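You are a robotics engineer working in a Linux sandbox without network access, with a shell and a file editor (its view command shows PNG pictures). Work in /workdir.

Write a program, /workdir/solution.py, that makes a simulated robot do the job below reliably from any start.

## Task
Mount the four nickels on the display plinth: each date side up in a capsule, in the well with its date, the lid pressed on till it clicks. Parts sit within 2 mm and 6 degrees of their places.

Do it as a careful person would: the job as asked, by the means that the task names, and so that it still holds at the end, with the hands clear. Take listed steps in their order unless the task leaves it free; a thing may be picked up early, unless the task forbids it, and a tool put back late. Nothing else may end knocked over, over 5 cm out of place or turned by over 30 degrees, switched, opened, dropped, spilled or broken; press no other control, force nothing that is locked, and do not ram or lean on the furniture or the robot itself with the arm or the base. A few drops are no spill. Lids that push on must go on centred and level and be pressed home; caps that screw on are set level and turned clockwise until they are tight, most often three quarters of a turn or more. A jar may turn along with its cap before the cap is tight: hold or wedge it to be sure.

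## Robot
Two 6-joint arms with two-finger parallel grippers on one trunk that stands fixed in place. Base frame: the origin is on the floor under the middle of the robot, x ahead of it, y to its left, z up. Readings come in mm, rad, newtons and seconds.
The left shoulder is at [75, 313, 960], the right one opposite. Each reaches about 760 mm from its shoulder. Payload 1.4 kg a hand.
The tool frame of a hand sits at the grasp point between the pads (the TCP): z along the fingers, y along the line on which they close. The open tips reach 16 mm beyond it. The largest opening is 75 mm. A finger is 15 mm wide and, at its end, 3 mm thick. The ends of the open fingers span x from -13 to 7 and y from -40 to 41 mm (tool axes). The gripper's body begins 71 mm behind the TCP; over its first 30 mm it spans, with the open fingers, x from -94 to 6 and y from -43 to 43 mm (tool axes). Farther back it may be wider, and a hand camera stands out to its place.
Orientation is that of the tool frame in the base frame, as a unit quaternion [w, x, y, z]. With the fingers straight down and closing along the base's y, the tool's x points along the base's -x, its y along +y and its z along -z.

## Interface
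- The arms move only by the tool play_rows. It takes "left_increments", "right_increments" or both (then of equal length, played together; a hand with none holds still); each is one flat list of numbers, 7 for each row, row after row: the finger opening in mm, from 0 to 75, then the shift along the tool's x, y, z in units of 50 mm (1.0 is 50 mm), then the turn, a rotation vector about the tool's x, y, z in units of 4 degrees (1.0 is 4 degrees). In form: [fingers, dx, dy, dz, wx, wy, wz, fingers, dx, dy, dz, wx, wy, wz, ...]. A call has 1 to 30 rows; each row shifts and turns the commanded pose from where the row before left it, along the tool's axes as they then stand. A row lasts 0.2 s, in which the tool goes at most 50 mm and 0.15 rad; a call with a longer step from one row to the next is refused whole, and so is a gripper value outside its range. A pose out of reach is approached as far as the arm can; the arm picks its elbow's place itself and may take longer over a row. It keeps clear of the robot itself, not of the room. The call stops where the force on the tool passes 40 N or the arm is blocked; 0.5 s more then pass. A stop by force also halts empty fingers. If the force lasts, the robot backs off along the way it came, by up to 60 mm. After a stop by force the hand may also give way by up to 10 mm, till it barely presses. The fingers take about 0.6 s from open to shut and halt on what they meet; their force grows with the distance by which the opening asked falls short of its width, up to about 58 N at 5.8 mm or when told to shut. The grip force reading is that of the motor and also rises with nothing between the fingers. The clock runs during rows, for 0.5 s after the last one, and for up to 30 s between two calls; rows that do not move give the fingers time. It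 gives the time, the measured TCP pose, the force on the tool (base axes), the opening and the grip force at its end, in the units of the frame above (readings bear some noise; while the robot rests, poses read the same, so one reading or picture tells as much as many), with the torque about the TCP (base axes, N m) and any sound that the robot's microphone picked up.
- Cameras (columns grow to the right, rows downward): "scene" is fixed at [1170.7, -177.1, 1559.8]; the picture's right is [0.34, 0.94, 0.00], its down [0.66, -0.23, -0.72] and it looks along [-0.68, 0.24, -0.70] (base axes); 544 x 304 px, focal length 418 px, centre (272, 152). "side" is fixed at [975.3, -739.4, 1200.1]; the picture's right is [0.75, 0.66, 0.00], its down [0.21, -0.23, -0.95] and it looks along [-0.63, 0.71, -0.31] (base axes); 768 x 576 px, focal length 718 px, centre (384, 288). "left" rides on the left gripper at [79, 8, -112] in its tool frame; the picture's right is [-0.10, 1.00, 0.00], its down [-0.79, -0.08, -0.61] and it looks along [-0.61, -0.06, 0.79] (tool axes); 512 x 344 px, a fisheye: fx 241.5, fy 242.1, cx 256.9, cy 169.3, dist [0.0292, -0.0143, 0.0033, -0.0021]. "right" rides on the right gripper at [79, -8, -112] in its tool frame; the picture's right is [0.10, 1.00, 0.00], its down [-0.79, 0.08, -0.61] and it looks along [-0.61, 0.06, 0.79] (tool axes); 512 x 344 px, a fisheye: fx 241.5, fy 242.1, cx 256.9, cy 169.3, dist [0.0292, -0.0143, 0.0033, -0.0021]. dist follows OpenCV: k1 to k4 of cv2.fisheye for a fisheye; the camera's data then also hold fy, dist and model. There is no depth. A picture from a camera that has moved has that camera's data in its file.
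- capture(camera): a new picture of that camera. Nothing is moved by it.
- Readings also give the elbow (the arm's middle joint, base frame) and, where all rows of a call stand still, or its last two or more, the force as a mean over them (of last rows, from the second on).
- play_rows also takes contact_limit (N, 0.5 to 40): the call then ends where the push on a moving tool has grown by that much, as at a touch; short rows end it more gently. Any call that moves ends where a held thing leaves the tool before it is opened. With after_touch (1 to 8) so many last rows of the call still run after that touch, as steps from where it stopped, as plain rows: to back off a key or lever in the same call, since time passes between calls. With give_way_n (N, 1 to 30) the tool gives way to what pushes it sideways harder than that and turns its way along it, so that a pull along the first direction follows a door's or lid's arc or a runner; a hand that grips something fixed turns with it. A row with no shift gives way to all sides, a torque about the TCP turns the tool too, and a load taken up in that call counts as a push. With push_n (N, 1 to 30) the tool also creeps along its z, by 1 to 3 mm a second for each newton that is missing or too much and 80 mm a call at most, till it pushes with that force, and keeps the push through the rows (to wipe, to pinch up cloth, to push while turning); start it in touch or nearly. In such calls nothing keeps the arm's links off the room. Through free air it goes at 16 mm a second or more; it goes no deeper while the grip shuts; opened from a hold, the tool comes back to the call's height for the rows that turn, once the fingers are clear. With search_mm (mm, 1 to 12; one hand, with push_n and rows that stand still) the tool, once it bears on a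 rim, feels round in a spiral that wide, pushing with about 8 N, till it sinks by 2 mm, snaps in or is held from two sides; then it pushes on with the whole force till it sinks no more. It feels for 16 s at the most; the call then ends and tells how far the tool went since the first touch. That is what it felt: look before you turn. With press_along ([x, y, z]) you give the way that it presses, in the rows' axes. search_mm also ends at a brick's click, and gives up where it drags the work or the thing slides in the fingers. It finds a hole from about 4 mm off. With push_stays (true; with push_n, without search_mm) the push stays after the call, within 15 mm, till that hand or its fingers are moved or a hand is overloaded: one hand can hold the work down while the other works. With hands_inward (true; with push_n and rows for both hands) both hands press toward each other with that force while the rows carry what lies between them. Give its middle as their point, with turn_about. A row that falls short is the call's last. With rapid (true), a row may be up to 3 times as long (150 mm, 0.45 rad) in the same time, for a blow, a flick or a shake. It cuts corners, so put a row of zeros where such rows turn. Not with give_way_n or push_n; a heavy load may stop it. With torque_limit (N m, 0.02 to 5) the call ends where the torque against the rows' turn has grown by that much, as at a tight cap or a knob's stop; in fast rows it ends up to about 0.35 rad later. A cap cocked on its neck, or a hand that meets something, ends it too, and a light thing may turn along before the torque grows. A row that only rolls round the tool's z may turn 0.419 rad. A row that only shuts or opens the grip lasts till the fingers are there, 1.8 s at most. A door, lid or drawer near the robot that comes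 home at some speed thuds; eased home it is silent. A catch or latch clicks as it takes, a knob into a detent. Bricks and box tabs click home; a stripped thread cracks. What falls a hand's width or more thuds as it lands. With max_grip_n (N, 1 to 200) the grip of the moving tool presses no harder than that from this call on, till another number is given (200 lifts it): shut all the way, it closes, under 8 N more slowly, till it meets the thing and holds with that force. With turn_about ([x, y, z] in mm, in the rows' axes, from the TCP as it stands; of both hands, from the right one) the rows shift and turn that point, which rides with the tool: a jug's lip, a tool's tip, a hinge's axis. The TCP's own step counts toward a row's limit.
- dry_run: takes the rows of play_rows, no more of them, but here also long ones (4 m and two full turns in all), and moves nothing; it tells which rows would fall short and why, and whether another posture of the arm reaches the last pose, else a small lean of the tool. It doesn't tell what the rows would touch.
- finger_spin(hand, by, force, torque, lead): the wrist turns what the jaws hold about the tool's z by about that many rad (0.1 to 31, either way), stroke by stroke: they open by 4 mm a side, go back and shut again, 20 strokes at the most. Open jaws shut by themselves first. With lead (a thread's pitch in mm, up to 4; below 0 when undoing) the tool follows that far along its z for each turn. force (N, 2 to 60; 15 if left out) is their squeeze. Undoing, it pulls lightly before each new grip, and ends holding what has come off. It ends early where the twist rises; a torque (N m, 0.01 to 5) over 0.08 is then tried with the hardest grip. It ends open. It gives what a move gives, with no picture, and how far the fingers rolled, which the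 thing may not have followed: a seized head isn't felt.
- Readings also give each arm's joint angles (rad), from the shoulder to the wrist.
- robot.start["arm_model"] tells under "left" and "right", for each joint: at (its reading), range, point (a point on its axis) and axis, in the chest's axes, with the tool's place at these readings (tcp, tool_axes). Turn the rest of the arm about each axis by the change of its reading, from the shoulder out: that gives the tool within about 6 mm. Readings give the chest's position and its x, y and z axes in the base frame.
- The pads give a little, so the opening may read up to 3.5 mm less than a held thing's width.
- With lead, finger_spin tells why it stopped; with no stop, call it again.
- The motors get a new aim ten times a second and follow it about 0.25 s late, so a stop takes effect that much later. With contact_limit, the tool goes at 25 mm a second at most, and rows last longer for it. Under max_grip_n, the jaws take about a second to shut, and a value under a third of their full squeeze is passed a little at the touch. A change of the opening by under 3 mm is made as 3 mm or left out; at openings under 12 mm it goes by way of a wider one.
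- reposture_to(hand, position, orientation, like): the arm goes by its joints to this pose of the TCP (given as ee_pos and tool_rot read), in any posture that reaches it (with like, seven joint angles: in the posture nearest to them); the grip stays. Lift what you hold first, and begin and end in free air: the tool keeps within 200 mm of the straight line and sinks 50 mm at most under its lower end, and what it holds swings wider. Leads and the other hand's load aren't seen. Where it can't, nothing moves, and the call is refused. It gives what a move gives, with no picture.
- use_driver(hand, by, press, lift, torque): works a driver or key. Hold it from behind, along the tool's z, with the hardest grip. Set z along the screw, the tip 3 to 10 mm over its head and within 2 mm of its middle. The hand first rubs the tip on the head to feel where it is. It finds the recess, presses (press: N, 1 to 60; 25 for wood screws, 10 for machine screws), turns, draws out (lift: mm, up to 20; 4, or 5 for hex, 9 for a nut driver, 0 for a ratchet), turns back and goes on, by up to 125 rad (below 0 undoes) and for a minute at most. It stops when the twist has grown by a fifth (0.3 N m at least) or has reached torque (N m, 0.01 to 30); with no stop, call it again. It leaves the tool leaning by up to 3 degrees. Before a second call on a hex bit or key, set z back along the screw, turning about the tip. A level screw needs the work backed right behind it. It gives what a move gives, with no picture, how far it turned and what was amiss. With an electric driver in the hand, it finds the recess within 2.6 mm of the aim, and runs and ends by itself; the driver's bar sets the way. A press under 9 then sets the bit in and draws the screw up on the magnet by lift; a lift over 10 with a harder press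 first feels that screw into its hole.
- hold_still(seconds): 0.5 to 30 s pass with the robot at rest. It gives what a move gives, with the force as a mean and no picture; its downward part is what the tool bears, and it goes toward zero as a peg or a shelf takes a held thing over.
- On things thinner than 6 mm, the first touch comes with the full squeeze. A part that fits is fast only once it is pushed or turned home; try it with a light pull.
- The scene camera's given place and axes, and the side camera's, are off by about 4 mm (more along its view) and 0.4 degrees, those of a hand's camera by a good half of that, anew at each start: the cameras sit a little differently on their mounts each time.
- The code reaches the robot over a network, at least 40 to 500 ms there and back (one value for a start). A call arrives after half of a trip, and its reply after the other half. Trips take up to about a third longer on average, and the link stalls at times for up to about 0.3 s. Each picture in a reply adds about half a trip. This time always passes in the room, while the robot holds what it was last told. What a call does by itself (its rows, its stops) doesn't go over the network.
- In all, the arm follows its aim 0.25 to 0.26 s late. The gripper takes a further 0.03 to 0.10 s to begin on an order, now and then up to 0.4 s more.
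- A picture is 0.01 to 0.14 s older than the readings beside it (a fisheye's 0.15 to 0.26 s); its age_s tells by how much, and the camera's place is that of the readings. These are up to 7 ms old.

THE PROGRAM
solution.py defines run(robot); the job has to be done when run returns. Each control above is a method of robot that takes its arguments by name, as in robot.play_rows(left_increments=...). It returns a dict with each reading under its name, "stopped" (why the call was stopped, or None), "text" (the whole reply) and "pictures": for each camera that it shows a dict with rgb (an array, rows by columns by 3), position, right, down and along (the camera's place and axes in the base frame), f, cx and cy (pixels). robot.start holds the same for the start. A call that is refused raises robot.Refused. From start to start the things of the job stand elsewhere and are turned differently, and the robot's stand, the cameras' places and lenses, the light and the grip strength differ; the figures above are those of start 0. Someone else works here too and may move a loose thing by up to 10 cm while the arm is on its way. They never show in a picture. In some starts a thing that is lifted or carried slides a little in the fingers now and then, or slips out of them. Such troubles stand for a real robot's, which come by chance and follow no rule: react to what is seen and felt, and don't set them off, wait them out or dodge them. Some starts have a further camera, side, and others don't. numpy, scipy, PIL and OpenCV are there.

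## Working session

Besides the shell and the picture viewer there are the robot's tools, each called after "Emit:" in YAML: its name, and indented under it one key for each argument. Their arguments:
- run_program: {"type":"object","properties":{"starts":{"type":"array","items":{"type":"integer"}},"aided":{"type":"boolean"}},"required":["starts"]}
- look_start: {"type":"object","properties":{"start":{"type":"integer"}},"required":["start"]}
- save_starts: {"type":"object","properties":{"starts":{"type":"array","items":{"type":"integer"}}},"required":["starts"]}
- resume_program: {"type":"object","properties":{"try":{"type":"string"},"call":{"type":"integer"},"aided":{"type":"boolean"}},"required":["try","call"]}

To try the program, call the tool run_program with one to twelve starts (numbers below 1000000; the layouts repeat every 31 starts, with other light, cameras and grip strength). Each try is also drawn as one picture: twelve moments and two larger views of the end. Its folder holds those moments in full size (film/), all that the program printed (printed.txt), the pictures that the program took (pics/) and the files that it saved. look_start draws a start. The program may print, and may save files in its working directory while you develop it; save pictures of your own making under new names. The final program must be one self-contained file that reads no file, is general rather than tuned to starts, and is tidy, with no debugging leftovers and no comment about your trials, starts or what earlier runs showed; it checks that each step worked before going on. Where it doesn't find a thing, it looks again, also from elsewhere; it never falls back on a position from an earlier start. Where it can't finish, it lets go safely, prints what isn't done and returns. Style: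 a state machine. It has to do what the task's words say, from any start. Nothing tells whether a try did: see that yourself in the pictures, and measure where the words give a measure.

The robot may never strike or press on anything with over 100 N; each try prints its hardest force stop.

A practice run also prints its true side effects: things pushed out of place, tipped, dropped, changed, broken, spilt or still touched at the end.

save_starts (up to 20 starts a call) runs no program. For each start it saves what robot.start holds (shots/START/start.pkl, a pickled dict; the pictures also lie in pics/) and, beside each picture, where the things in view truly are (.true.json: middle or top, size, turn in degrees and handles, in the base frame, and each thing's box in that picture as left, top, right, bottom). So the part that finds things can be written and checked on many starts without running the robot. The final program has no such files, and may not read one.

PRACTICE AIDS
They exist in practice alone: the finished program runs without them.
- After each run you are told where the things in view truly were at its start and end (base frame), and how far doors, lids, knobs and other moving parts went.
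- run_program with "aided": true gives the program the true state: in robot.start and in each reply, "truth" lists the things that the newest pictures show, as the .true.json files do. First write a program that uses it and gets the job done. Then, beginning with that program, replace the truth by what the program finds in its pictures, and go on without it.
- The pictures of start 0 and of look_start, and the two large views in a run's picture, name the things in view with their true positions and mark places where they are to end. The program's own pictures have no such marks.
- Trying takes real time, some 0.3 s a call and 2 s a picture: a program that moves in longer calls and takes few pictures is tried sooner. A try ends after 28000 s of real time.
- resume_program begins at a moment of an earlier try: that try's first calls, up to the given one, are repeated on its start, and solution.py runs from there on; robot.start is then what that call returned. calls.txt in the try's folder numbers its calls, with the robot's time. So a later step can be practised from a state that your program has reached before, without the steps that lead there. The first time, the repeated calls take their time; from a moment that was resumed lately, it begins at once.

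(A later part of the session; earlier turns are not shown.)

```bash
cd /workdir; cat src/h_job.py
```

```text
# ------------------------------------------------------------------ the job

CARRY_HEIGHT = TABLE_HEIGHT + 50
CHECK_HEIGHT = TABLE_HEIGHT + 40
HIGH = TABLE_HEIGHT + 130
NEAREST = 300.0         # any nearer to the trunk, a hand would meet it
MOST_TRIM = 5.5         # an aim farther off its goal would lean on what is in the way
PATIENCE = 7            # setbacks in a row before a well, or the job, is given up


class Well:
    def __init__(self, seat):
        self.seat, self.coin, self.stack, self.presses = seat, None, [], 0
        self.clicked = self.closed = self.given_up = False

    def wants(self):
        return (CAPSULE, COIN, LID, None)[len(self.stack)]

    def place_for(self, kind):
        """Capsules go in the middle of the well, the rest in the middle of the capsule."""
        return np.r_[(self.seat if kind is CAPSULE else self.stack[0].place)[:2], kind.ends]


class Errand:
    """One part's way with one arm: to its well, or to a place where it can be taken up again."""

    def __init__(self, arm, part, well, board, place):
        self.arm, self.part, self.well, self.board, self.place = arm, part, well, board, place
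        self.nudges = self.searches = 0
        self.missed_at, self.pressed = None, False


class Job:
    """The state machine: each state is a method that gives the next one."""

    def __init__(self, robot):
        self.robot = robot
        self.arms = [Arm(robot, "left"), Arm(robot, "right")]
        self.boards = [Board(name) for name in ("plinth", "coin", "capsule", "lid")]
        self.plinth, self.coin_board = self.boards[:2]
        self.table = Board("table")     # carries the parts that have strayed
        self.table.pose = level(0, 0, 0)
        self.coins = list(self.coin_board.parts)
        self.wells = [Well(seat) for seat in ROW]
        self.seen = {}                  # the boards' poses as the scene camera gives them
        self.home = self.active = self.errand = self.earlier = self.latest = None
        self.calibrated = False
        self.slides = self.setbacks = 0     # since the job last got further
        self.pushes = 0

    def parts(self):
        return [part for board in self.boards + [self.table] for part in board.parts]

    def hulls(self):
        """Where the scene camera should see each board and each part."""
        things = {board: transform(pose, board.hull()) for board, pose in self.seen.items()}
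        for part in self.parts():
            things[part] = transform(self.seen.get(part.board, part.board.pose), part.kind.hull() + part.place)
        return things

    # ---- moving about

    def retract(self, arm):
        arm.travel(arm.toward(arm.pose()[:3, 3], 440), max(CARRY_HEIGHT + 20, arm.pose()[2, 3]))
        arm.rise(TABLE_HEIGHT + 150)
        arm.realign()

    def park(self):
        arm = self.active
        if arm:
            self.retract(arm)
            arm.use(UPRIGHT)
            arm.move(arm.joints_for(np.array([250, arm.base[1] + 150 * arm.side, TABLE_HEIGHT + 205])))
        self.active = None

    def ready(self, arm, stance):
        """Parks the other arm and brings this one into a stance."""
        if self.active is not arm:
            self.park()
        elif arm.stance is not stance:
            self.retract(arm)
        self.active = arm
        if arm.stance is not stance:
            angle = arm.side * min(arm.side * heading(arm.pose()[:3, 3] - arm.base), 0.1)
            arm.use(stance)
            arm.move(arm.joints_for(np.r_[arm.base[:2] + 420 * np.array([np.cos(angle), np.sin(angle)]), HIGH]))

    def look(self, arm, board, span=0, doubtful=None):
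        """A hand's picture in which the board has been located, leaving a doubtful part aside; None if it is not there."""
        view = arm.view()
        bare = view.hidden.copy()
        if arm.held:
            view.hide(transform(inverse(arm.mount) @ frame(arm.held_at, arm.stance.level), arm.held.kind.hull()))
        if doubtful:
            view.hide(transform(inverse(arm.camera()) @ frame(doubtful.position()), doubtful.kind.hull()), 6)
        if board is self.table:
            for other in sorted(self.boards, key=lambda other: -other.gap(arm.pose()[:3, 3])) if span else ():
                if other.gap(arm.pose()[:3, 3]) < 90:
                    locate(arm, other, view, 25 if arm.sure else 80, 6)
        elif locate(arm, board, view, span) or not span and locate(arm, board, view, 15, 3):
            note_dates(arm, board, view)
        else:
            return None
        view.hidden = bare
        return view

    def find(self, arm, board):
        """Looks for a board from high above: from several sides of where it was, then all over the table."""
        last = board.pose
        arm.rise(HIGH)
        for offset in ((0, 70, 0), (-70, 0, 0), (0, -70, 0)):
            arm.travel(last[:3, 3] + np.multiply(offset, (1, arm.side, 1)), HIGH + 20)
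            if locate(arm, board, arm.view(), 150, 90 if board.labels else 44):
                return
        for y in (-150, 50, 250) if self.setbacks else ():
            board.pose = level(540, y * arm.side, flat(last)[2])
            arm.travel(board.pose[:3, 3], HIGH + 20)
            if locate(arm, board, arm.view(), 200, 180):
                return
        board.pose = last
        raise Trouble(f"the {board.name} board is not seen")

    def visit(self, arm, board, place):
        """Brings the tip over a place of a board and sees where the board is."""
        if board is self.table and not arm.sure:
            self.visit(arm, max(self.boards, key=lambda other: arm.spare(other.pose[:3, 3])), np.zeros(3))
        for _ in range(5):
            expected, low = transform(board.pose, place), arm.sure
            arm.travel(expected, CARRY_HEIGHT if low else HIGH)
            view = self.look(arm, board, 110)
            if view is None:
                self.find(arm, board)
            elif low and length(transform(board.pose, place) - expected) < 25:
                return view
        raise Trouble(f"the {board.name} board is not seen steadily")

    def steer(self, arm, board, place, across, heights, point=None):
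        """Settles until the camera sees the tip, or another point of the tool, near enough to a place of the board."""
        def near():
            miss[:] = arm.pose(point)[:3, 3] - transform(board.pose, place)
            say("MISS", miss @ board.pose[:3, :3])  # DEV
            return length(miss[:2]) < across + slack and heights[0] - slack < miss[2] < heights[1] + slack + lands

        miss, trim = np.zeros(3), arm.trim
        for attempt in range(20):
            slack, lands = 0.04 * attempt, np.clip(0.3 * (attempt - 6), 0, 2.5) if arm.held else 0
            arm.settle(transform(board.pose, place), point)
            found = near()
            if found:
                view = self.look(arm, board)
                if view is None:
                    raise Trouble(f"the {board.name} board is no longer seen")
                found = near()
            gain = max(0.25, 0.7 / (1 + attempt)) * np.array([1, 1, not heights[0] < miss[2] < heights[1] or across > 3])
            arm.trim = np.clip(arm.trim - gain * miss, -MOST_TRIM, MOST_TRIM)
            if found:
                return view
            if attempt > 2 and length(miss) > 7:
                break
        arm.trim, arm.adrift = trim, True
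        raise Trouble("the hand does not settle")

    def rub(self, arm, part, shift):
        """Draws a part along by shift, in its board's frame, with the shut fingertips on its middle."""
        board, top = part.board, part.place + part.kind.height * UP
        arm.opening = 3.0
        self.steer(arm, board, top + 8 * UP, 2, (-2.5, 2.5))
        shift = board.pose[:3, :3] @ shift
        way = shift / max(length(shift), 0.5)
        arm.touch(transform(board.pose, top), 2)
        aim = arm.exert(arm.joints_for(arm.pose()[:3, 3] + shift + way), way - 2 * UP)
        arm.play([*np.linspace(arm.aim, aim, 7 + int(length(shift) / 3)), aim])
        say("RUB", shift, arm.pose()[:3, 3] - transform(board.pose, top))  # DEV
        arm.rise(CHECK_HEIGHT)
        arm.grip(part.kind.gape)

    def straddle(self, arm, part):
        """Sets the open fingertips down around a stray part. Which way up a lid lies is felt by the height of its middle."""
        middle = None
        if part.kind is LID:
            arm.grip(3)
            arm.touch(part.position() - 2 * UP, 1.5)
            middle = arm.read("ee_pos")[2]
            arm.rise(arm.pose()[2, 3] + 12)
            arm.grip(LID.gape)
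        sight(arm, part, self.steer(arm, self.table, part.place + 3 * UP, 1.2, (-3, 3)))
        arm.touch(part.position() - (0 if middle is None else 2) * UP, 1.5)
        part.place[2] = arm.pose()[2, 3] - TABLE_HEIGHT
        if middle is not None:
            say("FELT", middle - arm.read("ee_pos")[2], part.flipped, truth(part))  # DEV
            part.flipped = middle - arm.read("ee_pos")[2] < 2.7

    def way_out(self, arm, part):
        """The first stretch of a short way for a stray part to where the open fingers have room; zeros if they have it."""
        def gaps(points):
            return np.min([board.gap(points) for board in beside]
                          + [np.linalg.norm((points - centre)[..., :2], axis=-1) - radius for centre, radius in discs], 0)

        def merit(shift):
            return min(gaps(spot + shift + fingers).min(), 9) + min(arm.spare(spot + shift), 0) - 0.05 * length(shift) + 2 * (not shift.any())

        spot = part.position()
        beside = [board for board in self.boards if board.gap(spot) > 0]
        discs = [(other.position(), other.kind.radius) for other in self.parts() if other is not part]
        discs += [(transform(board.pose, post), 9) for board in self.boards for post in board.posts]
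        across = arm.pose()[:3, 1] * (1, 1, 0)
        fingers = np.array([side * (part.kind.gape / 2 + 4) * across + back * np.cross(across, UP)
                            for side in (-1, 1) for back in (-10, 0, 15, 30)])
        shifts = [size * np.array([np.cos(angle), np.sin(angle), 0]) for size in range(0, 90, 8) for angle in np.radians(range(0, 360, 15))]
        least = min(gaps(spot), part.kind.radius) - 1
        if self.plinth not in beside:
            shifts = [shift for shift in shifts if not self.plinth.gap(spot + shift * (1.2 + 10 / max(length(shift), 1)))]
        shift = max((shift for shift in shifts if gaps(np.linspace(spot, spot + shift, 12)).min() > least), key=merit)
        return shift * min(1.2, 40 / max(length(shift), 1))

    def anvil(self, arm, part):
        """The board and the vacant post on which an arm can turn a part over; None if there is none, or it was tried enough."""
        posts = [(arm.spare(transform(board.pose, post)), board, post) for board in self.boards for post in board.posts
                 if not board.parts_at(post)]
        spare, *best = max(posts, key=lambda found: min(found[0], 50), default=(0,))
        return best if spare > 5 and part.turns < 6 else None

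    def free_spot(self, arm):
        """The middle of a free patch of table among the boards, within an arm's easy reach."""
        centres = np.array([board.pose[:2, 3] for board in self.boards])
        low, high = np.maximum(centres.min(0) - (0, 30), (NEAREST + 60, -np.inf)), centres.max(0) + (100, 30)
        spots = np.array([(x, y, TABLE_HEIGHT) for x in np.arange(low[0], high[0], 8) for y in np.arange(low[1], high[1], 8)])
        gaps = np.min([Room(self.latest, self.seen).gap_at(spots)] + [board.gap(spots) for board in self.boards], 0)
        spare = np.array([arm.spare(spot) for spot in spots])
        say("FREE", *[x[np.argmax(np.minimum(gaps, 70) + np.minimum(spare - 40, 0) + np.minimum(250 - spare, 0))] for x in (spots, gaps, spare)])  # DEV
        return spots[np.argmax(np.minimum(gaps, 70) + np.minimum(spare - 40, 0) + np.minimum(250 - spare, 0))]

    def plausible(self, stray):
        """What lies on the plinth lies high, an empty well is not the underside of a part, and the trunk is no part either."""
        there = transform(inverse(self.plinth.pose), stray.position())
        in_well = min(length((there - seat)[:2]) for seat in ROW) < 6
        if self.plinth.gap(stray.position()) > 0:
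            return stray.position()[0] > NEAREST
        return there[2] > 10 and not (stray.flipped and in_well)

    def picture(self, camera):
        reply = self.robot.capture(camera=camera)
        trace("picture", self.arms[0], reply)  # DEV
        return View(reply["pictures"][camera])

    def spare(self, position):
        return max(arm.spare(position) for arm in self.arms)

    def well_spare(self, well):
        return self.spare(transform(self.plinth.pose, well.seat))

    # ---- states: finding things

    def survey(self):
        view = View(self.robot.start["pictures"]["scene"])
        orders = (self.boards, self.boards[:2] + self.boards[:1:-1])
        found = max((find_boards(view, view.pose, order, []) for order in orders),
                    key=lambda found: sum(score for score, _ in found.values()))
        for board, (score, pose) in found.items():
            board.pose = self.seen[board] = pose
        self.latest, self.earlier = view, (view, self.hulls())
        return self.calibrate

    def calibrate(self):
        """Finds where each hand's camera sits, with a light board behind the dark fingers."""
        for arm in sorted(self.arms, key=lambda arm: arm.spare(self.plinth.pose[:3, 3])):
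            self.ready(arm, OVERHEAD)
            tries = []
            for board in sorted(self.boards[1:], key=lambda board: -arm.spare(board.pose[:3, 3])):
                arm.travel(board.pose[:3, 3], HIGH)
                tries.append(arm.calibrate())
                if tries[-1][0] > 0.8:
                    break
            arm.mount = max(tries, key=lambda found: found[0])[1]
        self.calibrated = True
        return self.inspect

    def inspect(self):
        """Sees with a hand's camera where the plinth lies for the arms."""
        arm = max(self.arms, key=lambda arm: arm.spare(self.plinth.pose[:3, 3]))
        self.ready(arm, OVERHEAD)
        arm.opening = 75.0
        self.visit(arm, self.plinth, PLINTH_TOP * UP)
        return self.decide

    def read_dates(self):
        """Pairs each well with the coin whose label looks the same."""
        for sharpness, offset in ((0.9, 35), (1.2, -30), (1.4, 20)):
            for board, k in itertools.product((self.plinth, self.coin_board), (1, 2, 0, 3)):
                if board.dates[k][0] < sharpness:
                    place = board.labels[k] + (0, offset, 0)
                    arm = max(self.arms, key=lambda arm: min(arm.spare(transform(board.pose, place)), 0) + (arm is self.active))
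                    self.ready(arm, OVERHEAD)
                    arm.opening = 75.0
                    self.visit(arm, board, place)
            order, lead = pair_dates(self.plinth, self.coin_board)
< truncated lines 299-543 >
.... The plinth's own place moves with it when another moves it."""
        self.park()
        view = self.latest = self.picture("scene")
        for board in self.boards:
            poses = (follow(view, board, self.seen[board], span, turn) for span, turn in ((25, 6), (140, 44), (400, 180)))
            pose = next((pose for pose in poses if pose is not None), None)
            if pose is None:
                continue
            if board is self.plinth and self.home is not None and apart(pose, self.seen[board]) > 25:
                self.home = self.home + flat(pose) - flat(self.seen[board])
            if apart(pose, board.pose) > 40:
                board.pose = pose
            self.seen[board] = pose
        return view

    def track(self, arm, expected):
        """Follows the plinth with the scene camera while an arm moves it; tells whether it shows."""
        plinth, before, view = self.plinth, self.seen[self.plinth], self.picture("scene")
        for hull in arm.limbs():
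            view.hide(transform(inverse(view.pose), hull))
        found = follow(view, plinth, expected, 22, 10)
        self.seen[plinth] = expected if found is None else found
        plinth.pose = level(*flat(plinth.pose) + flat(self.seen[plinth]) - flat(before))
        return found is not None

    def review(self):
        """Clears the hand after it has moved the plinth, and sees where that has got to."""
        self.active.rise(CARRY_HEIGHT)
        home, self.home = self.home, None
        offset = flat(self.seen[self.plinth]) - flat(self.plinth.pose)
        self.earlier = self.overview(), self.hulls()
        self.home, self.plinth.pose = home, level(*flat(self.seen[self.plinth]) - offset)

    def slide(self):
        """Slides the plinth, no farther than it must, to where the arms reach the wells that wait."""
        plinth = self.plinth
        self.slides += 1
        room = Room(self.overview(), self.seen)
        self.home = room.start if self.home is None else self.home
        offset = room.start - flat(plinth.pose)
        need = Need([well.seat for well in self.waiting()], [(arm.base[:2] + offset[:2], arm.reach - 4) for arm in self.arms])
        margin, goal = room.best_pose(need, self.home)
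        say("SLIDE", margin, (goal - room.start) * (1, 1, 57.3), "offset", offset)  # DEV
        if margin < need.margin(*room.start) + 2:
            return self.inspect
        pinch, stance = self.choose_pinch([level(*pose - offset) for pose in np.linspace(room.start, goal, 7)], room)
        arm = pinch.arm
        self.ready(arm, stance)
        arm.opening = min(75.0, pinch.width + 20)
        self.visit(arm, plinth, pinch.place)
        self.steer(arm, plinth, pinch.place + 16 * UP, 4, (-4, 4))
        self.steer(arm, plinth, pinch.place + 6 * UP, 2.5, (-2, 2))
        arm.touch(transform(plinth.pose, pinch.place), 1.5)
        arm.grip(0, max_grip_n=200)
        say("PINCH", arm.hand, pinch.place, pinch.width, np.degrees(stance.tilt), stance.roll, arm.read("opening"), arm.now()[2])  # DEV
        try:
            self.tow(arm, pinch, goal, lambda pose: need.margin(*pose) > min(margin - 2, 9))
            arm.move(arm.now(), pace=10)
        except (Trouble, self.robot.Refused) as trouble:
            print(f"The hold on the plinth ended early: {trouble}")
            say("TOW", trouble)  # DEV
        arm.grip(min(75.0, arm.read("opening") + 16))
        self.review()
        reached = need.margin(*flat(self.seen[plinth]))
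        say("SLID", reached, leeway(self.home, *flat(self.seen[plinth])))  # DEV
        if apart(self.seen[plinth], level(*goal)) < apart(level(*room.start), level(*goal)) - 15:
            self.slides = min(self.slides, 1)
        return self.slide if reached < min(margin - 5, 2) and self.slides < 4 else self.inspect

    def choose_pinch(self, path, room):
        """The hold that is firmest and lasts longest along the path, and the stance that takes it."""
        best = ((0,), None, None)
        for arm, well, tilt in itertools.product(self.arms, self.empty_wells(), (36, 42, 46)):
            for side in [(0, -1, 0)] + [(np.sign(well.seat[0]), 0, 0)] * (well in self.wells[1:-1]):
                pinch = Pinch(arm, well.seat, np.array(side, float), self.plinth)
                stances = list(itertools.takewhile(bool, (pinch.stance(pose, tilt) for pose in path)))
                if len(stances) > 1 and room.gap_at(transform(level(*room.start), pinch.outside)) > 0:
                    elbow = arm.solve(transform(path[0], pinch.place), stances[0])[2]
                    merit = (min(len(stances), 3), elbow > EASY_ELBOW, pinch.width, len(stances), min(elbow, 0.9), -abs(tilt - 42))
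                    best = max(best, (merit, pinch, stances[0]), key=lambda option: option[0])
        if best[1] is None:
            raise Trouble("the plinth is out of reach")
        return best[1:]

    def tow(self, arm, pinch, goal, enough):
        """Draws the held plinth straight toward goal, stroke by stroke, until it is far enough or the hold gives."""
        def left():
            gap = goal - flat(self.seen[self.plinth])
            return np.r_[gap[:2], GYRATION * wrap(gap[2])]

        plinth, pull, whole, gripped, blind = self.plinth, 3.5, left(), arm.read("opening"), 0
        for _ in range(int(length(whole) / 6) + 8):
            before, seen, hand = left(), self.seen[plinth], arm.pose()
            if enough(flat(seen)) or length(before) < 3 or blind > 3 or not pinch.width - 7 < arm.read("opening") < gripped + 0.7:
                break
            step = before - whole * max(0, (before @ whole / length(whole) - STROKE) / length(whole))
            step *= min(1, 1.3 * STROKE / length(step))
            way = step / length(step)
            target = level(*flat(plinth.pose) + step / (1, 1, GYRATION)) @ inverse(plinth.pose) @ hand
            joints = arm.chain.solve(frame(target[:3, 3], tool_turn(heading(target[:3, 2]), arm.stance.tilt)), arm.now(), arm.tip)
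            if not arm.manages(joints):
                break
            force = pull * way * (1, 1, 0)
            torque = (pull * GYRATION * way[2] + np.cross(plinth.pose[:3, 3] - hand[:3, 3], force)[2]) * UP
            aim = arm.exert(joints, force - 1.2 * UP, torque)
            arm.play(arm.ramp([aim], 8) + [aim])
            carried = [level(*pose[:2, 3], heading(pose[:3, 2])) for pose in (arm.pose(), hand)]
            expected = level(*flat(seen) + flat(carried[0] @ inverse(carried[1]) @ plinth.pose) - flat(plinth.pose))
            blind = 0 if self.track(arm, expected) else blind + 1
            say("TOW", pull, step, before - left(), "blind", blind, (flat(expected) - flat(self.seen[plinth])) * (1, 1, 80),  # DEV
                "z", arm.pose()[2, 3] - 760, arm.read("opening"), (1e3 * (arm.aim - arm.joints())).round())  # DEV
            pull = np.clip(pull + 0.1 * (0.7 * step - (before - left())) @ way + 0.3 * (length(before - left()) < 2), 2, 8.5)

    def restore(self):
        """Pushes the plinth back toward its own place."""
        plinth, room = self.plinth, Room(self.overview(), self.seen)
        say("RESTORE", leeway(self.home, *room.start), (room.start - self.home) * (1, 1, 57.3))  # DEV
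        if leeway(self.home, *room.start) > 6 or self.pushes >= 6:
            return self.finish
        self.pushes += 1
        offset = room.start - flat(plinth.pose)
        choice = room.best_push({arm: (arm.base[:2] + offset[:2], arm.reach_in(PUSHING) - 6) for arm in self.arms}, self.home)
        if choice is None:
            return self.finish
        arm, push, distance, goal = choice
        say("PUSH", arm.hand, push.place, distance, (flat(goal) - self.home) * (1, 1, 57.3))  # DEV
        self.ready(arm, PUSHING)
        arm.opening, start = 3.0, push.start(plinth.pose, arm.base)
        self.visit(arm, plinth, start)
        self.steer(arm, plinth, start + 28 * UP, 2.5, (-4, 4))
        arm.touch(transform(plinth.pose, start), 1.5)
        try:
            self.shove(arm, push, distance, goal, room)
            arm.move(arm.joints_near(arm.pose()[:3, 3] + plinth.pose[:3, :3] @ (4 * UP - 8 * push.inward), 0), pace=10)
        except (Trouble, self.robot.Refused) as trouble:
            print(f"The push on the plinth ended early: {trouble}")
            say("SHOVE", trouble)  # DEV
        self.review()
        return self.restore

    def shove(self, arm, push, distance, goal, room):
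        """Slides the fingertips along the table, stroke by stroke, as long as that brings the plinth nearer to goal."""
        plinth, force, floor, blind = self.plinth, 1.0, arm.pose()[2, 3], 0
        for _ in range(int(distance / 6) + 8):
            seen, hand, inward = self.seen[plinth], arm.pose()[:3, 3], plinth.pose[:3, :3] @ push.inward
            ahead, lifted = seen @ push.motion(STROKE), hand[2] > floor + 5
            if (apart(ahead, goal) > apart(seen, goal) or leeway(self.home, *flat(seen)) > 20
                    or room.clearance(ahead) < min(2, room.clearance(seen)) or blind > 4 or hand[2] > floor + 13):
                break
            standoff = (transform(plinth.pose, push.place) - hand) @ inward
            target = transform(plinth.pose @ push.motion(0 if lifted else STROKE), push.place - standoff * push.inward)
            joints = arm.solve(np.r_[target[:2], min(hand[2], floor)], PUSHING)
            if not arm.manages(joints):
                break
            aim = arm.exert(joints, (1 if lifted else force) * inward - 2.2 * UP)
            arm.play(arm.ramp([aim], 8) + [aim])
            gone = length((arm.pose()[:3, 3] - hand)[:2])
            blind = 0 if self.track(arm, seen @ push.motion(max(0, gone - max(0, standoff - 10)))) else blind + 1
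            say("SHOVE", force, standoff, gone, (flat(self.seen[plinth]) - flat(seen)) * (1, 1, 80), "model", (flat(seen @ push.motion(gone)) - flat(seen)) * (1, 1, 80),  # DEV
                blind, "z", arm.pose()[2, 3] - 760, (1e3 * (arm.aim - arm.joints())).round())  # DEV
            if not lifted:
                force = np.clip(force + 0.12 * (0.8 * STROKE - gone), 1, 8)

    # ---- states: after trouble

    def recover(self):
        """Gets the hand free, then takes the work up again or gives it up."""
        arm, errand = self.active, self.errand
        if arm:
            if arm.held and not arm.grips(arm.held.kind):
                errand.missed_at, arm.held = arm.pose(arm.held_at)[:3, 3], None
            if not arm.held and arm.read("opening") > 8:
                arm.grip(min(75, arm.read("opening") + 10))
            arm.rise(max(CARRY_HEIGHT, arm.pose()[2, 3]))
            if arm.adrift:
                self.retract(arm)
        holds = arm and arm.held
        if self.setbacks > PATIENCE:
            if errand is None or errand.well.given_up:
                return self.finish
            errand.well.given_up, self.setbacks = True, 0
            return self.put_back if holds else self.decide
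        if holds:
            return self.turn_over if errand.part.flipped else self.put
        if self.setbacks % 2 == 0 or errand is None:
            self.overview()
        if errand is None:
            return self.inspect if self.calibrated else self.calibrate
        if errand.part not in self.parts():
            return self.seek if errand.searches < 2 else self.decide
        return self.check if errand.part.board is errand.board is not self.table else self.decide

    def seek(self):
        """Looks for a part that has gone astray: where the scene has changed, then all along its way."""
        errand = self.errand
        part, missed_at, origin = errand.part, errand.missed_at, errand.part.position()
        errand.searches += 1
        way = np.linspace(missed_at, origin, int(length(missed_at - origin) / 80) + 2)
        spots = [(spot, 28) for spot in new_spots(*self.earlier, self.overview(), self.hulls(), way)]
        spots += [(spot, 75) for spot in way] + [(missed_at + 80 * np.array([np.cos(angle), np.sin(angle), 0]), 100)
                                                 for angle in np.radians(np.arange(0, 360, 72))]
        known = [(other.board, other.place, other.kind) for other in self.parts()]
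        known += [(self.boards[-1], post - COIN.height * UP, COIN) for post in self.boards[-1].posts]     # as wide as a coin
        for spot, span in spots:
            arm = errand.arm if errand.arm.spare(spot) > -40 else max(self.arms, key=lambda arm: arm.spare(spot))
            if arm.solve(arm.toward(np.r_[spot[:2], HIGH - 40], arm.reach - 40), OVERHEAD) is None:
                continue
            self.ready(arm, OVERHEAD)
            arm.opening = 75.0
            arm.travel(spot, HIGH - 40)
            view = self.look(arm, self.table, span)
            wells = [(self.plinth, seat + CAPSULE.ends * UP, CAPSULE) for seat in ROW if span > 30]
            for board, place, kind in known + wells:
                view.hide(transform(inverse(arm.camera()) @ board.pose @ frame(place), kind.hull()), 2)
            stray = Part(part.kind, self.table, (*spot[:2], BOARD_TOP))
            if scan(arm, stray, view, span) and self.plausible(stray):
                say("FOUND", stray.place, truth(stray))  # DEV
                for board, place, within in ((errand.board, errand.place, 9), (part.board, part.place, 4)):
                    there = transform(inverse(board.pose), stray.position())
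                    if board is not self.table and length((there - place)[:2]) < within and there[2] > place[2] - 8:
                        part.lay(board, (*there[:2], place[2]))
                        return self.check if board is errand.board else self.decide
                part.lay(self.table, stray.place)
                return self.decide
        if length((missed_at - transform(errand.board.pose, errand.place))[:2]) < 12:
            part.lay(errand.board, errand.place)
            return self.check
        raise Trouble(f"the {part.kind.name} is not found")

    # ---- states: the end

    def finish(self):
        """Lays down what a hand may still hold, and clears the hands."""
        arm = self.active
        if arm and arm.held:
            arm.touch(arm.pose()[:3, 3] * (1, 1, 0) + (TABLE_HEIGHT + 12) * UP, 2)
            kind, arm.held = arm.held.kind, None
            arm.grip(kind.gape)
            arm.rise(CARRY_HEIGHT)
        self.park()
        say("DONE")  # DEV
        return None

    def report(self):
        for number, well in enumerate(self.wells, 1):
            if not well.closed:
                lack = f"has no {well.wants().name}" if well.wants() else "has a lid that is not pressed home"
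                print(f"Not done: well {number} {lack}.")
        if self.home is not None and leeway(self.home, *flat(self.seen[self.plinth])) < 0:
            print("Not done: the plinth is not back in its place.")
        if all(well.closed for well in self.wells):
            print("All four nickels are mounted.")
```

```bash
cd /workdir; sed -n 295,548p src/h_job.py
```

```text
                    self.ready(arm, OVERHEAD)
                    arm.opening = 75.0
                    self.visit(arm, board, place)
            order, lead = pair_dates(self.plinth, self.coin_board)
            if lead > 0.15:
                for well, k in zip(self.wells, order):
                    well.coin = self.coins[k]
                return self.decide
        raise Trouble("the dates cannot be read")

    # ---- states: choosing the next step

    def decide(self):
        self.errand = None
        for arm in self.arms:
            arm.reach = arm.reach_in(OVERHEAD)
        work = self.waiting()
        say("DECIDE", [round(arm.reach) for arm in self.arms], [round(self.well_spare(well)) for well in self.wells])  # DEV
        if not work:
            return self.finish if self.home is None else self.restore
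        untouched = self.home is None and not self.plinth.parts
        if self.empty_wells() and self.slides < 4 and min(map(self.well_spare, work)) < (4 if untouched else -4):
            return self.slide
        if self.wells[0].coin is None:
            return self.read_dates
        options = [option for well in work for option in self.options(well)]
        if not options:
            work[0].given_up = self.setbacks > 2
            raise Trouble(f"no {work[0].wants().name} is within reach")
        self.errand = min(options, key=lambda option: option[0])[1]
        return self.pick if self.errand.well.wants() else self.press

    def waiting(self):
        return [well for well in self.wells if not (well.closed or well.given_up)]

    def empty_wells(self):
        return [well for well in self.wells if not self.plinth.parts_at(well.seat)]

    def reaching(self, position):
        """The arms that reach a position with ease, else the one that just does."""
        return [arm for arm in self.arms if arm.spare(position) >= np.clip(self.spare(position), -RESERVE, 0)]

    def options(self, well):
        """The errands that bring the well's next part to it or nearer, each with its rank."""
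        kind, workers = well.wants(), self.reaching(transform(self.plinth.pose, well.seat))
        if kind is None:
            for arm in workers:
                yield (-1, arm is not self.active), Errand(arm, well.stack[-1], well, self.plinth, well.place_for(LID))
        for part in self.parts():
            if part.kind is not kind or part.board is self.plinth or kind is COIN and part is not well.coin or any(
                    other.place[2] + other.kind.hollow > part.place[2] + 1 for other in part.board.parts_at(part.place) if other is not part):
                continue
            for arm in self.reaching(part.position()):
                if part.flipped and not self.anvil(arm, part):
                    continue
                ease = (arm is not self.active, self.well_spare(well), -arm.spare(part.position()))
                if arm in workers:
                    yield (9 if part.picks > 9 else part.board.name == kind.name, *ease), Errand(arm, part, well, self.plinth, well.place_for(kind))
                    continue
                for post in self.coin_board.posts:
                    shared = min(other.spare(transform(self.coin_board.pose, post)) for other in self.arms)
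                    below = self.coin_board.parts_at(post)
                    if shared > 0 and (not below or kind is not COIN and all(other.kind is COIN for other in below)):
                        place = post + (sum(other.kind.height for other in below) - kind.hollow) * UP
                        yield (2 + len(below), *ease, -shared), Errand(arm, part, well, self.coin_board, place)

    # ---- states: handling parts

    def pick(self):
        arm, part = self.errand.arm, self.errand.part
        kind, board = part.kind, part.board
        part.picks += 1
        say("PICK", kind.name, arm.hand, board.name, part.place, "spare", arm.spare(part.position()))  # DEV
        self.ready(arm, OVERHEAD)
        arm.opening = kind.gape
        view = self.visit(arm, board, part.place)
        seen = scan(arm, part, view, 25) if board is self.table else sight(arm, part, view)
        if arm.spare(part.position()) < -RESERVE:
            raise Trouble(f"the {kind.name} is out of reach")
        seen |= sight(arm, part, self.steer(arm, board, part.place + (kind.height + 7) * UP, 4, (-4, 4)))
        if seen and board is self.table and part.rubs < 4 and self.way_out(arm, part).any():
            return self.clear
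        for again in (True, True, False) if seen and board is not self.table else (False,):
            if board is self.table:
                self.straddle(arm, part)
                if part.flipped and not self.anvil(arm, part):
                    raise Trouble(f"the {kind.name} lies upside down")
            else:
                sight(arm, part, self.steer(arm, board, part.place + kind.grip * UP, 1.5, (-1.0, 0.6)))
            arm.grip(0, max_grip_n=20)
            arm.held_at = transform(inverse(arm.pose((0, 0, 0))), part.position()) * (1, 0, 1)
            say("HELD", arm.stance.level.T @ (arm.held_at - arm.tip), arm.read("opening"), truth(part))  # DEV
            if arm.grips(kind) and not (again and arm.held_height() + kind.grip > 2):
                arm.held, arm.clicked, self.errand.well.presses = part, False, 0
                board.parts.remove(part)
                arm.rise(CARRY_HEIGHT)
                return self.turn_over if part.flipped else self.put
            arm.grip(kind.gape)
        board.parts.remove(part)
        self.errand.missed_at = part.position()
        raise Trouble(f"the {kind.name} is not gripped")

    def clear(self):
        """Draws a stray part away from what would be in the fingers' way."""
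        arm, part = self.errand.arm, self.errand.part
        part.rubs += 1
        shift = self.way_out(arm, part)
        self.rub(arm, part, shift)
        part.place = part.place + 0.7 * shift
        return self.pick

    def turn_over(self):
        """Cocks the loosely held part on the edge of a post, leans it past upright and lets it topple onto the table."""
        errand = self.errand
        arm, part = errand.arm, errand.part
        anvil = self.anvil(arm, part)
        if anvil is None:
            return self.put_back
        board, post = anvil
        self.ready(arm, OVERHEAD)
        self.visit(arm, board, post)
        front = arm.pose()[:3, 0] * (1, 1, 0) @ board.pose[:3, :3]
        edge = post + (board.post_radius + 4.5) * front / length(front)
        self.steer(arm, board, edge + 9 * UP, 4, (-4, 4), arm.held_at)
        self.steer(arm, board, edge + 3 * UP, 1.2, (-2, 2), arm.held_at)
        arm.grip(0, max_grip_n=3)
        below = arm.pose()[:3, 3] - 0.65 * part.kind.radius * UP
        for force in (1, 3, 5):
            arm.touch(below, force)
        arm.rise(CARRY_HEIGHT)
        arm.picture(); say("COCKED", board.name, post, held_truth(arm, part))  # DEV
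        spot = self.free_spot(arm)
        self.ready(arm, PUSHING)
        self.visit(arm, self.table, spot - TABLE_HEIGHT * UP)
        arm.use(TIPPING)
        away = (spot - arm.base) * (1, 1, 0)
        arm.move(arm.joints_for(spot + 15 * away / length(away) + 60 * UP))
        arm.rise(TABLE_HEIGHT + 32)
        arm.picture(); say("TIPPED", arm.pose()[:3, 3], held_truth(arm, part))  # DEV
        arm.held, errand.missed_at = None, spot
        part.flipped, part.turns, part.other_likeness = False, part.turns + 1, part.likeness
        arm.grip(part.kind.gape)
        arm.rise(CARRY_HEIGHT)
        return self.seek

    def put(self):
        errand = self.errand
        arm, part, board, place = errand.arm, errand.part, errand.board, errand.place
        mounts = board is self.plinth
        release = np.r_[place[:2], part.kind.released + arm.held_height() if mounts else place[2] + 0.7]
        say("PUT", part.kind.name, arm.hand, board.name, release, "spare", arm.spare(transform(board.pose, place)))  # DEV
        self.ready(arm, OVERHEAD)
        release = release + inject(self)  # DEV
        sight_held(arm, self.visit(arm, board, place))
        arm.reach = arm.reach_in(OVERHEAD)
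        if arm.spare(transform(board.pose, place)) < (-8 if self.empty_wells() and self.slides < 4 else -RESERVE) and board is not part.board:
            self.setbacks += 1
            return self.put_back
        sight_held(arm, self.steer(arm, board, release + 9 * UP, 4, (-4, 4), arm.held_at))
        self.steer(arm, board, release, 0.6 if mounts else 1.2, (-2.0, 1.0), arm.held_at)
        arm.held = None
        part.lay(board, place)
        arm.grip(part.kind.gape)
        arm.rise(CHECK_HEIGHT)
        return self.check

    def put_back(self):
        errand = self.errand
        self.errand = Errand(errand.arm, errand.part, errand.well, errand.part.board, errand.part.place)
        return self.put

    def check(self):
        """Sees whether the part that was let go lies in its seat."""
        errand = self.errand
        arm, part, board, well = errand.arm, errand.part, errand.board, errand.well
        self.ready(arm, OVERHEAD)
        arm.opening = part.kind.gape
        near = length(arm.pose()[:3, 3] - part.position()) < 45
        view = near and self.look(arm, board, doubtful=part) or self.visit(arm, board, part.place)
        in_capsule = board is self.plinth and part.kind is COIN
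        if in_capsule and sight(arm, well.stack[0], view):
            errand.place = well.place_for(COIN)
        gone = in_capsule and looks_empty(arm, well.stack[0], view)
        seen = not gone and (sight(arm, part, view) or scan(arm, part, view, 14))
        off = length((part.place - errand.place)[:2])
        say("CHECK", part.kind.name, seen, part.place - errand.place, truth(part))  # DEV
        well.stack = [other for other in well.stack if other is not part]
        well.clicked |= arm.clicked and part.kind is LID and board is self.plinth
        if gone or not (seen or in_capsule or errand.searches or well.clicked):
            board.parts.remove(part)
            errand.missed_at = part.position()
            raise Trouble(f"the {part.kind.name} is not seen in its place")
        if board is self.plinth:
            allowed = part.kind.snug + 0.2 * self.setbacks + (0.8 if errand.nudges else 0)
            sits = well.clicked or off < allowed and well.presses < 2 and (seen or errand.nudges or self.setbacks > 3)
            if sits or errand.nudges > 3 and off < 2.5:
                well.stack.append(part)
                well.closed = errand.pressed
                if well.closed or part.kind is not LID:
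                    self.slides = self.setbacks = 0
                return self.decide
            if in_capsule and errand.nudges < 4 and off < 10:
                return self.nudge
        if board is self.plinth or off > 7:
            board.parts.remove(part)
            part.lay(self.table, part.position() - TABLE_HEIGHT * UP)
            raise Trouble(f"the {part.kind.name} does not sit in its place")
        return self.decide

    def nudge(self):
        """Rubs a coin that may lie askew toward its seat."""
        errand = self.errand
        arm, coin = errand.arm, errand.part
        errand.nudges += 1
        gap = (errand.place - coin.place) * (1, 1, 0)
        self.rub(arm, coin, gap)
        coin.place = (coin.place + errand.place) / 2 if length(gap) > 3 else errand.place
        return self.check

    def press(self):
        """Presses the lid home with the shut fingertips, harder until it clicks."""
        arm, well = self.errand.arm, self.errand.well
        top = well.place_for(LID) + LID.height * UP
        if arm is not self.active or length(arm.pose()[:3, 3] - transform(self.plinth.pose, top)) > 40:
            self.ready(arm, OVERHEAD)
            self.visit(arm, self.plinth, top)
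        arm.opening, arm.clicked = 3.0, well.clicked
        well.presses += 1
        self.steer(arm, self.plinth, top + 11 * UP, 1.5, (-3, 2.5))
        joints = arm.joints_for(transform(self.plinth.pose, top))
        way = 0.4 * arm.pose()[:3, 2] * (1, 1, 0) - UP
        for force in (1, 6, 10, 13, 16, 19, 22):
            aim = arm.exert(joints, force * way)
            arm.play(arm.ramp([aim], 6) + [aim])
            if arm.clicked and force > 12:
                break
        say("PRESS", force, arm.clicked, (1e3 * (arm.aim - arm.joints())).round())  # DEV
        arm.move(joints, pace=10)
        arm.rise(CHECK_HEIGHT)
        if not arm.clicked:
            raise Trouble("the lid does not click")
        well.clicked, self.errand.pressed = True, True
        arm.grip(LID.gape)
        return self.check

    # ---- states: sliding the plinth

    def overview(self):
        """Parks the arms and follows the boards with the scene camera. The plinth's own place moves with it when another moves it."""
        self.park()
        view = self.latest = self.picture("scene")
        for board in self.boards:
            poses = (follow(view, board, self.seen[board], span, turn) for span, turn in ((25, 6), (140, 44), (400, 180)))
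            pose = next((pose for pose in poses if pose is not None), None)
```

```bash
cd /workdir; cat src/a_geom.py src/b_vision.py src/c_things.py
```

```text
"""Mount four nickels on the display plinth: capsule, coin and lid for each dated well."""
import copy
import itertools

import cv2
import numpy as np
from scipy import fft, ndimage
from scipy.spatial.transform import Rotation

# ------------------------------------------------------------------ geometry (mm, rad)

UP = np.array([0.0, 0.0, 1.0])
TABLE_HEIGHT = 760.0


def frame(position=(0, 0, 0), turn=(0, 0, 0)):
    """A 4x4 pose from a position and a rotation vector or matrix."""
    pose = np.eye(4)
    pose[:3, :3] = turn if np.ndim(turn) == 2 else Rotation.from_rotvec(turn).as_matrix()
    pose[:3, 3] = position
    return pose


def inverse(pose):
    return frame(-pose[:3, 3] @ pose[:3, :3], pose[:3, :3].T)


def transform(pose, points):
    return np.asarray(points, float) @ pose[:3, :3].T + pose[:3, 3]


def turn_of(pose):
    return Rotation.from_matrix(pose[:3, :3]).as_rotvec()


def difference(goal, pose):
    """Shift and turn, in the outer frame, that take pose to goal."""
    return np.r_[goal[:3, 3] - pose[:3, 3], turn_of(goal @ inverse(pose))]


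def heading(vector):
    return np.arctan2(vector[1], vector[0])


def wrap(angle):
    return (angle + np.pi) % (2 * np.pi) - np.pi


def length(vector):
    return float(np.linalg.norm(vector))


def level(x, y, yaw):
    """A pose on the table."""
    return frame((x, y, TABLE_HEIGHT), yaw * UP)


def flat(pose):
    return np.array([pose[0, 3], pose[1, 3], heading(pose[:, 0])])


# ------------------------------------------------------------------ vision
# An edge model is an array with one row for each point of an outline: place (3), tangent (3, counter-
# clockwise from above), colour weights (3, higher inside; all zero: any step), side (+1: seen only where the outline faces
# the camera, -1: only where it faces away) and group (outlines that share one blur allowance).

GROUPS = 5


def outline(points, tangents, contrast, group, side=0):
    return np.c_[points, tangents, np.tile([*contrast, side, group], (len(points), 1))]


def polyline(corners, contrast, group, spacing=2.5, inset=1.5):
    parts = []
    for start, end in zip(np.array(corners[:-1], float), np.array(corners[1:], float)):
        span = length(end - start)
        along = np.linspace(inset, span - inset, max(2, int(span / spacing)))
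        tangent = (end - start) / span
        parts.append(outline(start + along[:, None] * tangent, np.tile(tangent, (len(along), 1)), contrast, group))
    return np.vstack(parts)


def rectangle(centre, width, depth, contrast, group):
    signs = [(1, 1), (-1, 1), (-1, -1), (1, -1), (1, 1)]
    return polyline([np.add(centre, (a * width / 2, b * depth / 2, 0)) for a, b in signs], contrast, group)


def circle(centre, radius, contrast, group, side=0, count=48):
    angle = np.arange(count) * 2 * np.pi / count
    outward = np.c_[np.cos(angle), np.sin(angle), np.zeros(count)]
    return outline(centre + radius * outward, np.cross(UP, outward), contrast, group, side)


def squashed(model, aspect):
    """A model narrowed along y."""
    model = model * np.r_[1, aspect, 1, 1, aspect, np.ones(6)]
    model[:, 3:6] /= np.linalg.norm(model[:, 3:6], axis=1)[:, None]
    return model


class View:
    """A picture with its lens, its given pose and a mask of the pixels that show nothing of use."""

    def __init__(self, picture):
        self.lens = picture
        self.pose = frame(picture["position"], Rotation.from_matrix(
            np.array([picture["right"], picture["down"], picture["along"]]).T).as_matrix())
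        self.rgb = cv2.GaussianBlur(picture["rgb"].astype(np.float32), (0, 0), 0.7)
        self.hidden = cv2.dilate((cv2.blur(self.rgb.max(2), (5, 5)) < 4).astype(np.uint8), np.ones((9, 9)))

    def project(self, points):
        """Pixels of points given in the camera's frame."""
        lens = self.lens
        if "dist" in lens:
            radius = np.hypot(points[..., 0], points[..., 1]) + 1e-9
            angle = np.minimum(np.arctan2(radius, points[..., 2]), 1.4)
            scale = angle * np.polyval([*lens["dist"][::-1], 1], angle ** 2) / radius
        else:
            scale = 1 / np.maximum(points[..., 2], 1.0)
        focal = np.array([lens["f"], lens.get("fy", lens["f"])])
        return points[..., :2] * scale[..., None] * focal + [lens["cx"] - 0.5, lens["cy"] - 0.5]

    def sample(self, pixels):
        return cv2.remap(self.rgb, pixels.astype(np.float32), None, cv2.INTER_LINEAR, borderMode=cv2.BORDER_REPLICATE)

    def shows(self, pixels):
        rows, columns = self.hidden.shape
        inside = (pixels > 3).all(-1) & (pixels < [columns - 4, rows - 4]).all(-1)
        index = np.where(inside[..., None], pixels, 0).round().astype(int)
        return inside & (self.hidden[index[..., 1], index[..., 0]] == 0)

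    def hide(self, points, margin=3):
        """Masks the hull of points given in the camera's frame."""
        hull = cv2.convexHull(self.project(points).round().astype(np.int32))
        cv2.fillConvexPoly(self.hidden, hull, 1)
        cv2.polylines(self.hidden, [hull], True, 1, max(1, 2 * margin))

    def find_edges(self, model, to_camera, reach):
        """Looks across each model edge, up to reach pixels away, for the step in colour that it makes."""
        place, tangent, contrast = model[:, :3], model[:, 3:6], model[:, 6:9]
        pixels = self.project(transform(to_camera, place))
        along = self.project(transform(to_camera, place + 0.1 * tangent)) - pixels
        outward = along[:, ::-1] * [-1, 1] / (np.linalg.norm(along, axis=1)[:, None] + 1e-9)
        facing = ((inverse(to_camera)[:3, 3] - place) * np.cross(tangent, UP)).sum(1)
        visible = self.shows(pixels) & (facing * model[:, 9] >= 0)
        offsets = np.arange(-reach - 1, reach + 1.01, 0.5)
        profile = self.sample(pixels[:, None] + offsets[:, None] * outward[:, None])
        step = profile[:, :-2] - profile[:, 2:]
        step = np.where(contrast.any(1)[:, None], (step * contrast[:, None]).sum(2), np.sqrt((step ** 2).mean(2)))
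        before, middle, after, offsets = step[:, :-2], step[:, 1:-1], step[:, 2:], offsets[2:-2]
        merit = np.where((middle >= before) & (middle > after), middle, 0) * np.exp(-0.5 * (offsets / reach) ** 2)
        best = np.arange(len(model)), merit.argmax(1)
        bend = np.minimum(before[best] - 2 * middle[best] + after[best], -1e-6)
        offset = offsets[best[1]] + np.clip(0.25 * (before[best] - after[best]) / bend, -0.5, 0.5)
        strength = np.where(visible & (merit[best] > 2.5), np.minimum(middle[best] / 15, 1), 0)
        return pixels + offset[:, None] * outward, outward, strength, visible


class Fit:
    """The rigid motion of a model that lays its edges best on one or more pictures.

    shots holds (view, model, model-to-camera pose); spread is how far the model may be off (three shifts,
    three turns about pivot); reaches are the widths in pixels of the successive edge searches.
    """

    def __init__(self, shots, spread, reaches, pivot=(0, 0, 0)):
        self.pivot, self.spread = np.array(pivot, float), np.array(spread, float)
        state = np.zeros(6 + GROUPS)
        for reach in reaches:
            found = [view.find_edges(model, pose @ self.motion_of(state), reach) for view, model, pose in shots]
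            strength, visible = (np.concatenate([edges[k] for edges in found]) for k in (2, 3))
            prior = 1 / np.r_[self.spread, np.full(GROUPS, 0.4 / reach)] ** 2
            misses = self.misses(shots, found, state)
            slope = np.array([self.misses(shots, found, state + 1e-4 * unit) - misses
                              for unit in np.eye(len(state))]).T / 1e-4
            for _ in range(5):
                weight = strength / (1 + (misses / max(0.35, 0.2 * reach)) ** 2)
                change = -np.linalg.solve(slope.T @ (slope * weight[:, None]) + np.diag(prior),
                                          slope.T @ (weight * misses) + prior * state)
                state, misses = state + change, misses + slope @ change
        self.state, self.motion = state, self.motion_of(state)
        self.agreeing = (np.abs(misses) < 0.7) & (strength > 0)
        self.count = int(self.agreeing.sum())
        self.share = self.count / max(1, visible.sum())
        self.found, self.residual = found, misses  # DEV

    def motion_of(self, state):
        return frame(self.pivot + state[:3], state[3:6]) @ frame(-self.pivot)

    def misses(self, shots, found, state):
        motion = self.motion_of(state)
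        return np.concatenate([
            ((view.project(transform(pose @ motion, model[:, :3])) - edges[0]) * edges[1]).sum(1)
            + state[6 + model[:, 10].astype(int)] for (view, model, pose), edges in zip(shots, found)])


def slopes(patch, contrast):
    """At every other pixel, the way in which a contrast falls, as a complex number; for any step, the square of that."""
    shade = patch @ contrast.astype(np.float32) if contrast.any() else np.log(patch + 10)
    fall_x, fall_y = np.gradient(-cv2.GaussianBlur(shade, (0, 0), 1.6)[::2, ::2], axis=(0, 1))
    fall = fall_x + 1j * fall_y
    return fall / (np.abs(fall) + 6) if contrast.any() else (fall ** 2).sum(2) / ((np.abs(fall) ** 2).sum(2) + 0.05 ** 2)


def search(view, camera, model, centre, span, yaws, cell):
    """The score and the best level pose of a model within span of centre; an edge that fails to show counts against."""
    size = fft.next_fast_len(int(2 * (span + np.abs(model[:, :2]).max() + 20) / cell))
    axis = (np.arange(2 * size) - size) * cell / 2
    x, y = np.meshgrid(axis, axis, indexing="ij")
    layers = []
    for group in np.unique(model[:, 10]):
        edges = model[model[:, 10] == group]
        ground = np.stack([x, y, np.full_like(x, edges[:, 2].mean())], -1) + centre
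        pixels = view.project(transform(inverse(camera), ground))
        order, shown = 1 if edges[0, 6:9].any() else 2, view.shows(pixels[::2, ::2])
        layers.append((fft.fft2((slopes(view.sample(pixels), edges[0, 6:9]) * shown).astype(np.complex64)), edges, order))
    layers.append((fft.fft2(shown.astype(np.complex64)), model, 0))
    allowed = np.hypot(x, y)[::2, ::2] <= span
    best = (-np.inf, None)
    for yaw in yaws:
        total = 0
        for spectrum, edges, order in layers:
            place = (edges[:, 0] + 1j * edges[:, 1]) * np.exp(1j * yaw) / cell
            kernel = np.zeros((size, size), np.complex64)
            np.add.at(kernel, (place.real.round().astype(int), place.imag.round().astype(int)),
                      ((edges[:, 4] - 1j * edges[:, 3]) * np.exp(1j * yaw)) ** order if order else -0.2)
            total = total + spectrum * np.conj(fft.fft2(kernel))
        score = np.where(allowed, fft.ifft2(total).real, -len(model)) / len(model)
        i, j = np.unravel_index(score.argmax(), score.shape)
        if score[i, j] > best[0]:
            best = (float(score[i, j]), frame(np.add(centre, (axis[2 * i], axis[2 * j], 0)), yaw * UP))
    return best


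# ------------------------------------------------------------------ the things of the job
# A board's frame lies under its middle on the table, x along its length. A part's place is the middle of its underside.

RED, BLUE, YELLOW, BLUISH = (1, 0, 0), (0, 0, 1), (0.7, 0.7, -1.4), (-1, -0.3, 1.3)
LIGHT, DARK, ANY = (0.33, 0.34, 0.33), (-0.33, -0.34, -0.33), (0, 0, 0)
ROW = [np.array([x, 12.0, 0.0]) for x in (-75, -25, 25, 75)]      # wells, and the coins' pedestals
SQUARE = [np.array([x, y, 0.0]) for x in (-28, 28) for y in (-30, 30)]
PLINTH_TOP, WELL_RADIUS, WELL_DEPTH, BOARD_TOP = 18.0, 15.9, 2.1, 8.0


def rings(*circles):
    return np.vstack([circle((0, 0, z), radius, contrast, 2 + k) for k, (radius, z, contrast) in enumerate(circles)])


class Kind:
    """Sizes and outlines of a part.

    grip is the height of the fingertips over its underside, hollow how far it sinks over a narrow support; waits and
    ends are the heights of its underside on its board and in a well, released that of the fingertips as they let it
    go; snug is how far from its seat it may be seen when it is surely in. It is searched for by its looks and measured
    by its edges; sides are its outlines right side up and, where they differ, upside down.
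    """

    def __init__(self, name, radius, height, grip, hollow, waits, released, ends, snug, edges, looks, sides):
        self.name, self.radius, self.height, self.grip, self.hollow = name, radius, height, grip, hollow
        self.waits, self.released, self.ends, self.snug = waits, released, ends, snug
        self.edges, self.looks, self.sides = edges, looks, sides
        self.gape = 2 * radius + 11

    def __reduce__(self):  # DEV
        return self.name.upper()  # DEV

    def hull(self):
        return np.vstack([circle((0, 0, z), self.radius + 0.5, ANY, 0, count=16)[:, :3] for z in (0, self.height)])


GASKET, COIN_RIM = rings((10.95, 5, LIGHT), (14.2, 6, DARK)), rings((10.6, 2, ANY))
LID_RIM = rings((17.6, 2.5, BLUE), (14.4, 4, DARK))
BLURRED_CAPSULE = rings((9.3, 4.5, LIGHT), (16, 4.5, DARK))
CAPSULE = Kind("capsule", radius=15.5, height=6, grip=1.8, hollow=0, waits=17, released=19.3, ends=15.5, snug=1.3,
               edges=GASKET, looks=[rings((10.7, 5, LIGHT), (14.2, 6, DARK))], sides=[GASKET, rings((15.5, 6, LIGHT))])
COIN = Kind("coin", radius=10.6, height=2, grip=-1, hollow=0, waits=19, released=22.2, ends=18, snug=0.7,
            edges=COIN_RIM, looks=[rings((10.6, 2, contrast)) for contrast in (LIGHT, DARK, YELLOW, BLUISH)], sides=[COIN_RIM])
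LID = Kind("lid", radius=17.3, height=4, grip=-0.7, hollow=3, waits=19, released=20, ends=18.5, snug=1.7,
           edges=rings((17.6, 2.5, BLUE)), looks=[LID_RIM], sides=[LID_RIM, rings((17.4, 4, LIGHT), (15.9, 4, DARK))])


class Part:
    def __init__(self, kind, board, place):
        self.kind, self.board, self.place = kind, board, np.array(place, float)
        self.lean = np.zeros(3)                     # a rotation vector
        self.flipped, self.picks, self.rubs, self.turns = False, 0, 0, 0
        self.faces = []                             # a coin's date side, as seen on its pedestal
        self.likeness, self.other_likeness = 0, 1   # to that, as it lies and before it was turned over

    def position(self):
        return transform(self.board.pose, self.place)

    def lay(self, board, place):
        self.board, self.place, self.lean = board, np.array(place, float), np.zeros(3)
        self.rubs = self.likeness = 0
        board.parts.append(self)

    def lie_as(self, other):
        self.place, self.lean, self.flipped = other.place, other.lean, other.flipped

    def edges(self, from_afar):
        """Its outlines in the frame of its board."""
        return (BLURRED_CAPSULE if from_afar and self.kind is CAPSULE else self.kind.edges)[::2] + np.r_[self.place, np.zeros(8)]


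class Board:
    def __init__(self, name):
        self.name, self.pose, self.parts, self.posts = name, None, [], []
        self.post_radius = 7.5 if name == "coin" else 10.5
        self.size = np.array({"plinth": (210, 80), "coin": (200, 62)}.get(name, (100, 110)))
        label = {"plinth": (0, -36, PLINTH_TOP), "coin": (0, -31.7, BOARD_TOP + 0.6)}.get(name)
        self.labels = [seat + label for seat in ROW] if label else []
        self.dates = [(0.0, None)] * len(self.labels)       # the sharpest picture of each label
        for kind, seats in ((COIN, ROW), (CAPSULE, SQUARE), (LID, SQUARE)):
            if kind.name == name:
                self.parts = [Part(kind, self, seat + kind.waits * UP) for seat in seats]
                self.posts = [part.place + kind.hollow * UP for part in self.parts]

    def hull(self):
        return [(x * self.size[0] / 2, y * self.size[1] / 2, z) for x in (-1, 1) for y in (-1, 1) for z in (0, 22)]

    def gap(self, points):
        """How far points lie beside the board."""
        return np.linalg.norm(np.maximum(np.abs(transform(inverse(self.pose), points)[..., :2]) - self.size / 2, 0), axis=-1)

    def parts_at(self, seat):
        return [part for part in self.parts if length((part.place - seat)[:2]) < 25]

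    def edges(self, from_afar=False):
        """What shows of the board, with the parts that it now carries."""
        if self.name == "plinth":
            edges = [rectangle(label, 44, 18, RED, 0) for label in self.labels]
            top = rectangle(PLINTH_TOP * UP, 206.3, 76.2, BLUISH, 3)[::2]
            edges.append(top[top[:, 1] > -37])
            for seat in ROW:
                there = [part for part in self.parts_at(seat) if part.kind is not COIN]
                if there:
                    edges.append(there[-1].edges(from_afar))
                else:
                    edges.append(circle(seat + PLINTH_TOP * UP, WELL_RADIUS, RED, 1, 1))
                    edges.append(circle(seat + (PLINTH_TOP - WELL_DEPTH) * UP, WELL_RADIUS, RED, 2, -1))
            return np.vstack(edges)
        edges = [rectangle(BOARD_TOP * UP, *self.size, YELLOW, 0)]
        if self.name == "coin":
            labels = np.vstack([rectangle(label, 44.7, 18, BLUE, 1) for label in self.labels])
            edges = [labels[labels[:, 1] > -28], edges[0][edges[0][:, 1] > -7]]
        own = [part for part in self.parts if part.kind.name == self.name and not (from_afar and part.kind is COIN)]
        return np.vstack(edges + [part.edges(from_afar) for part in own])
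```

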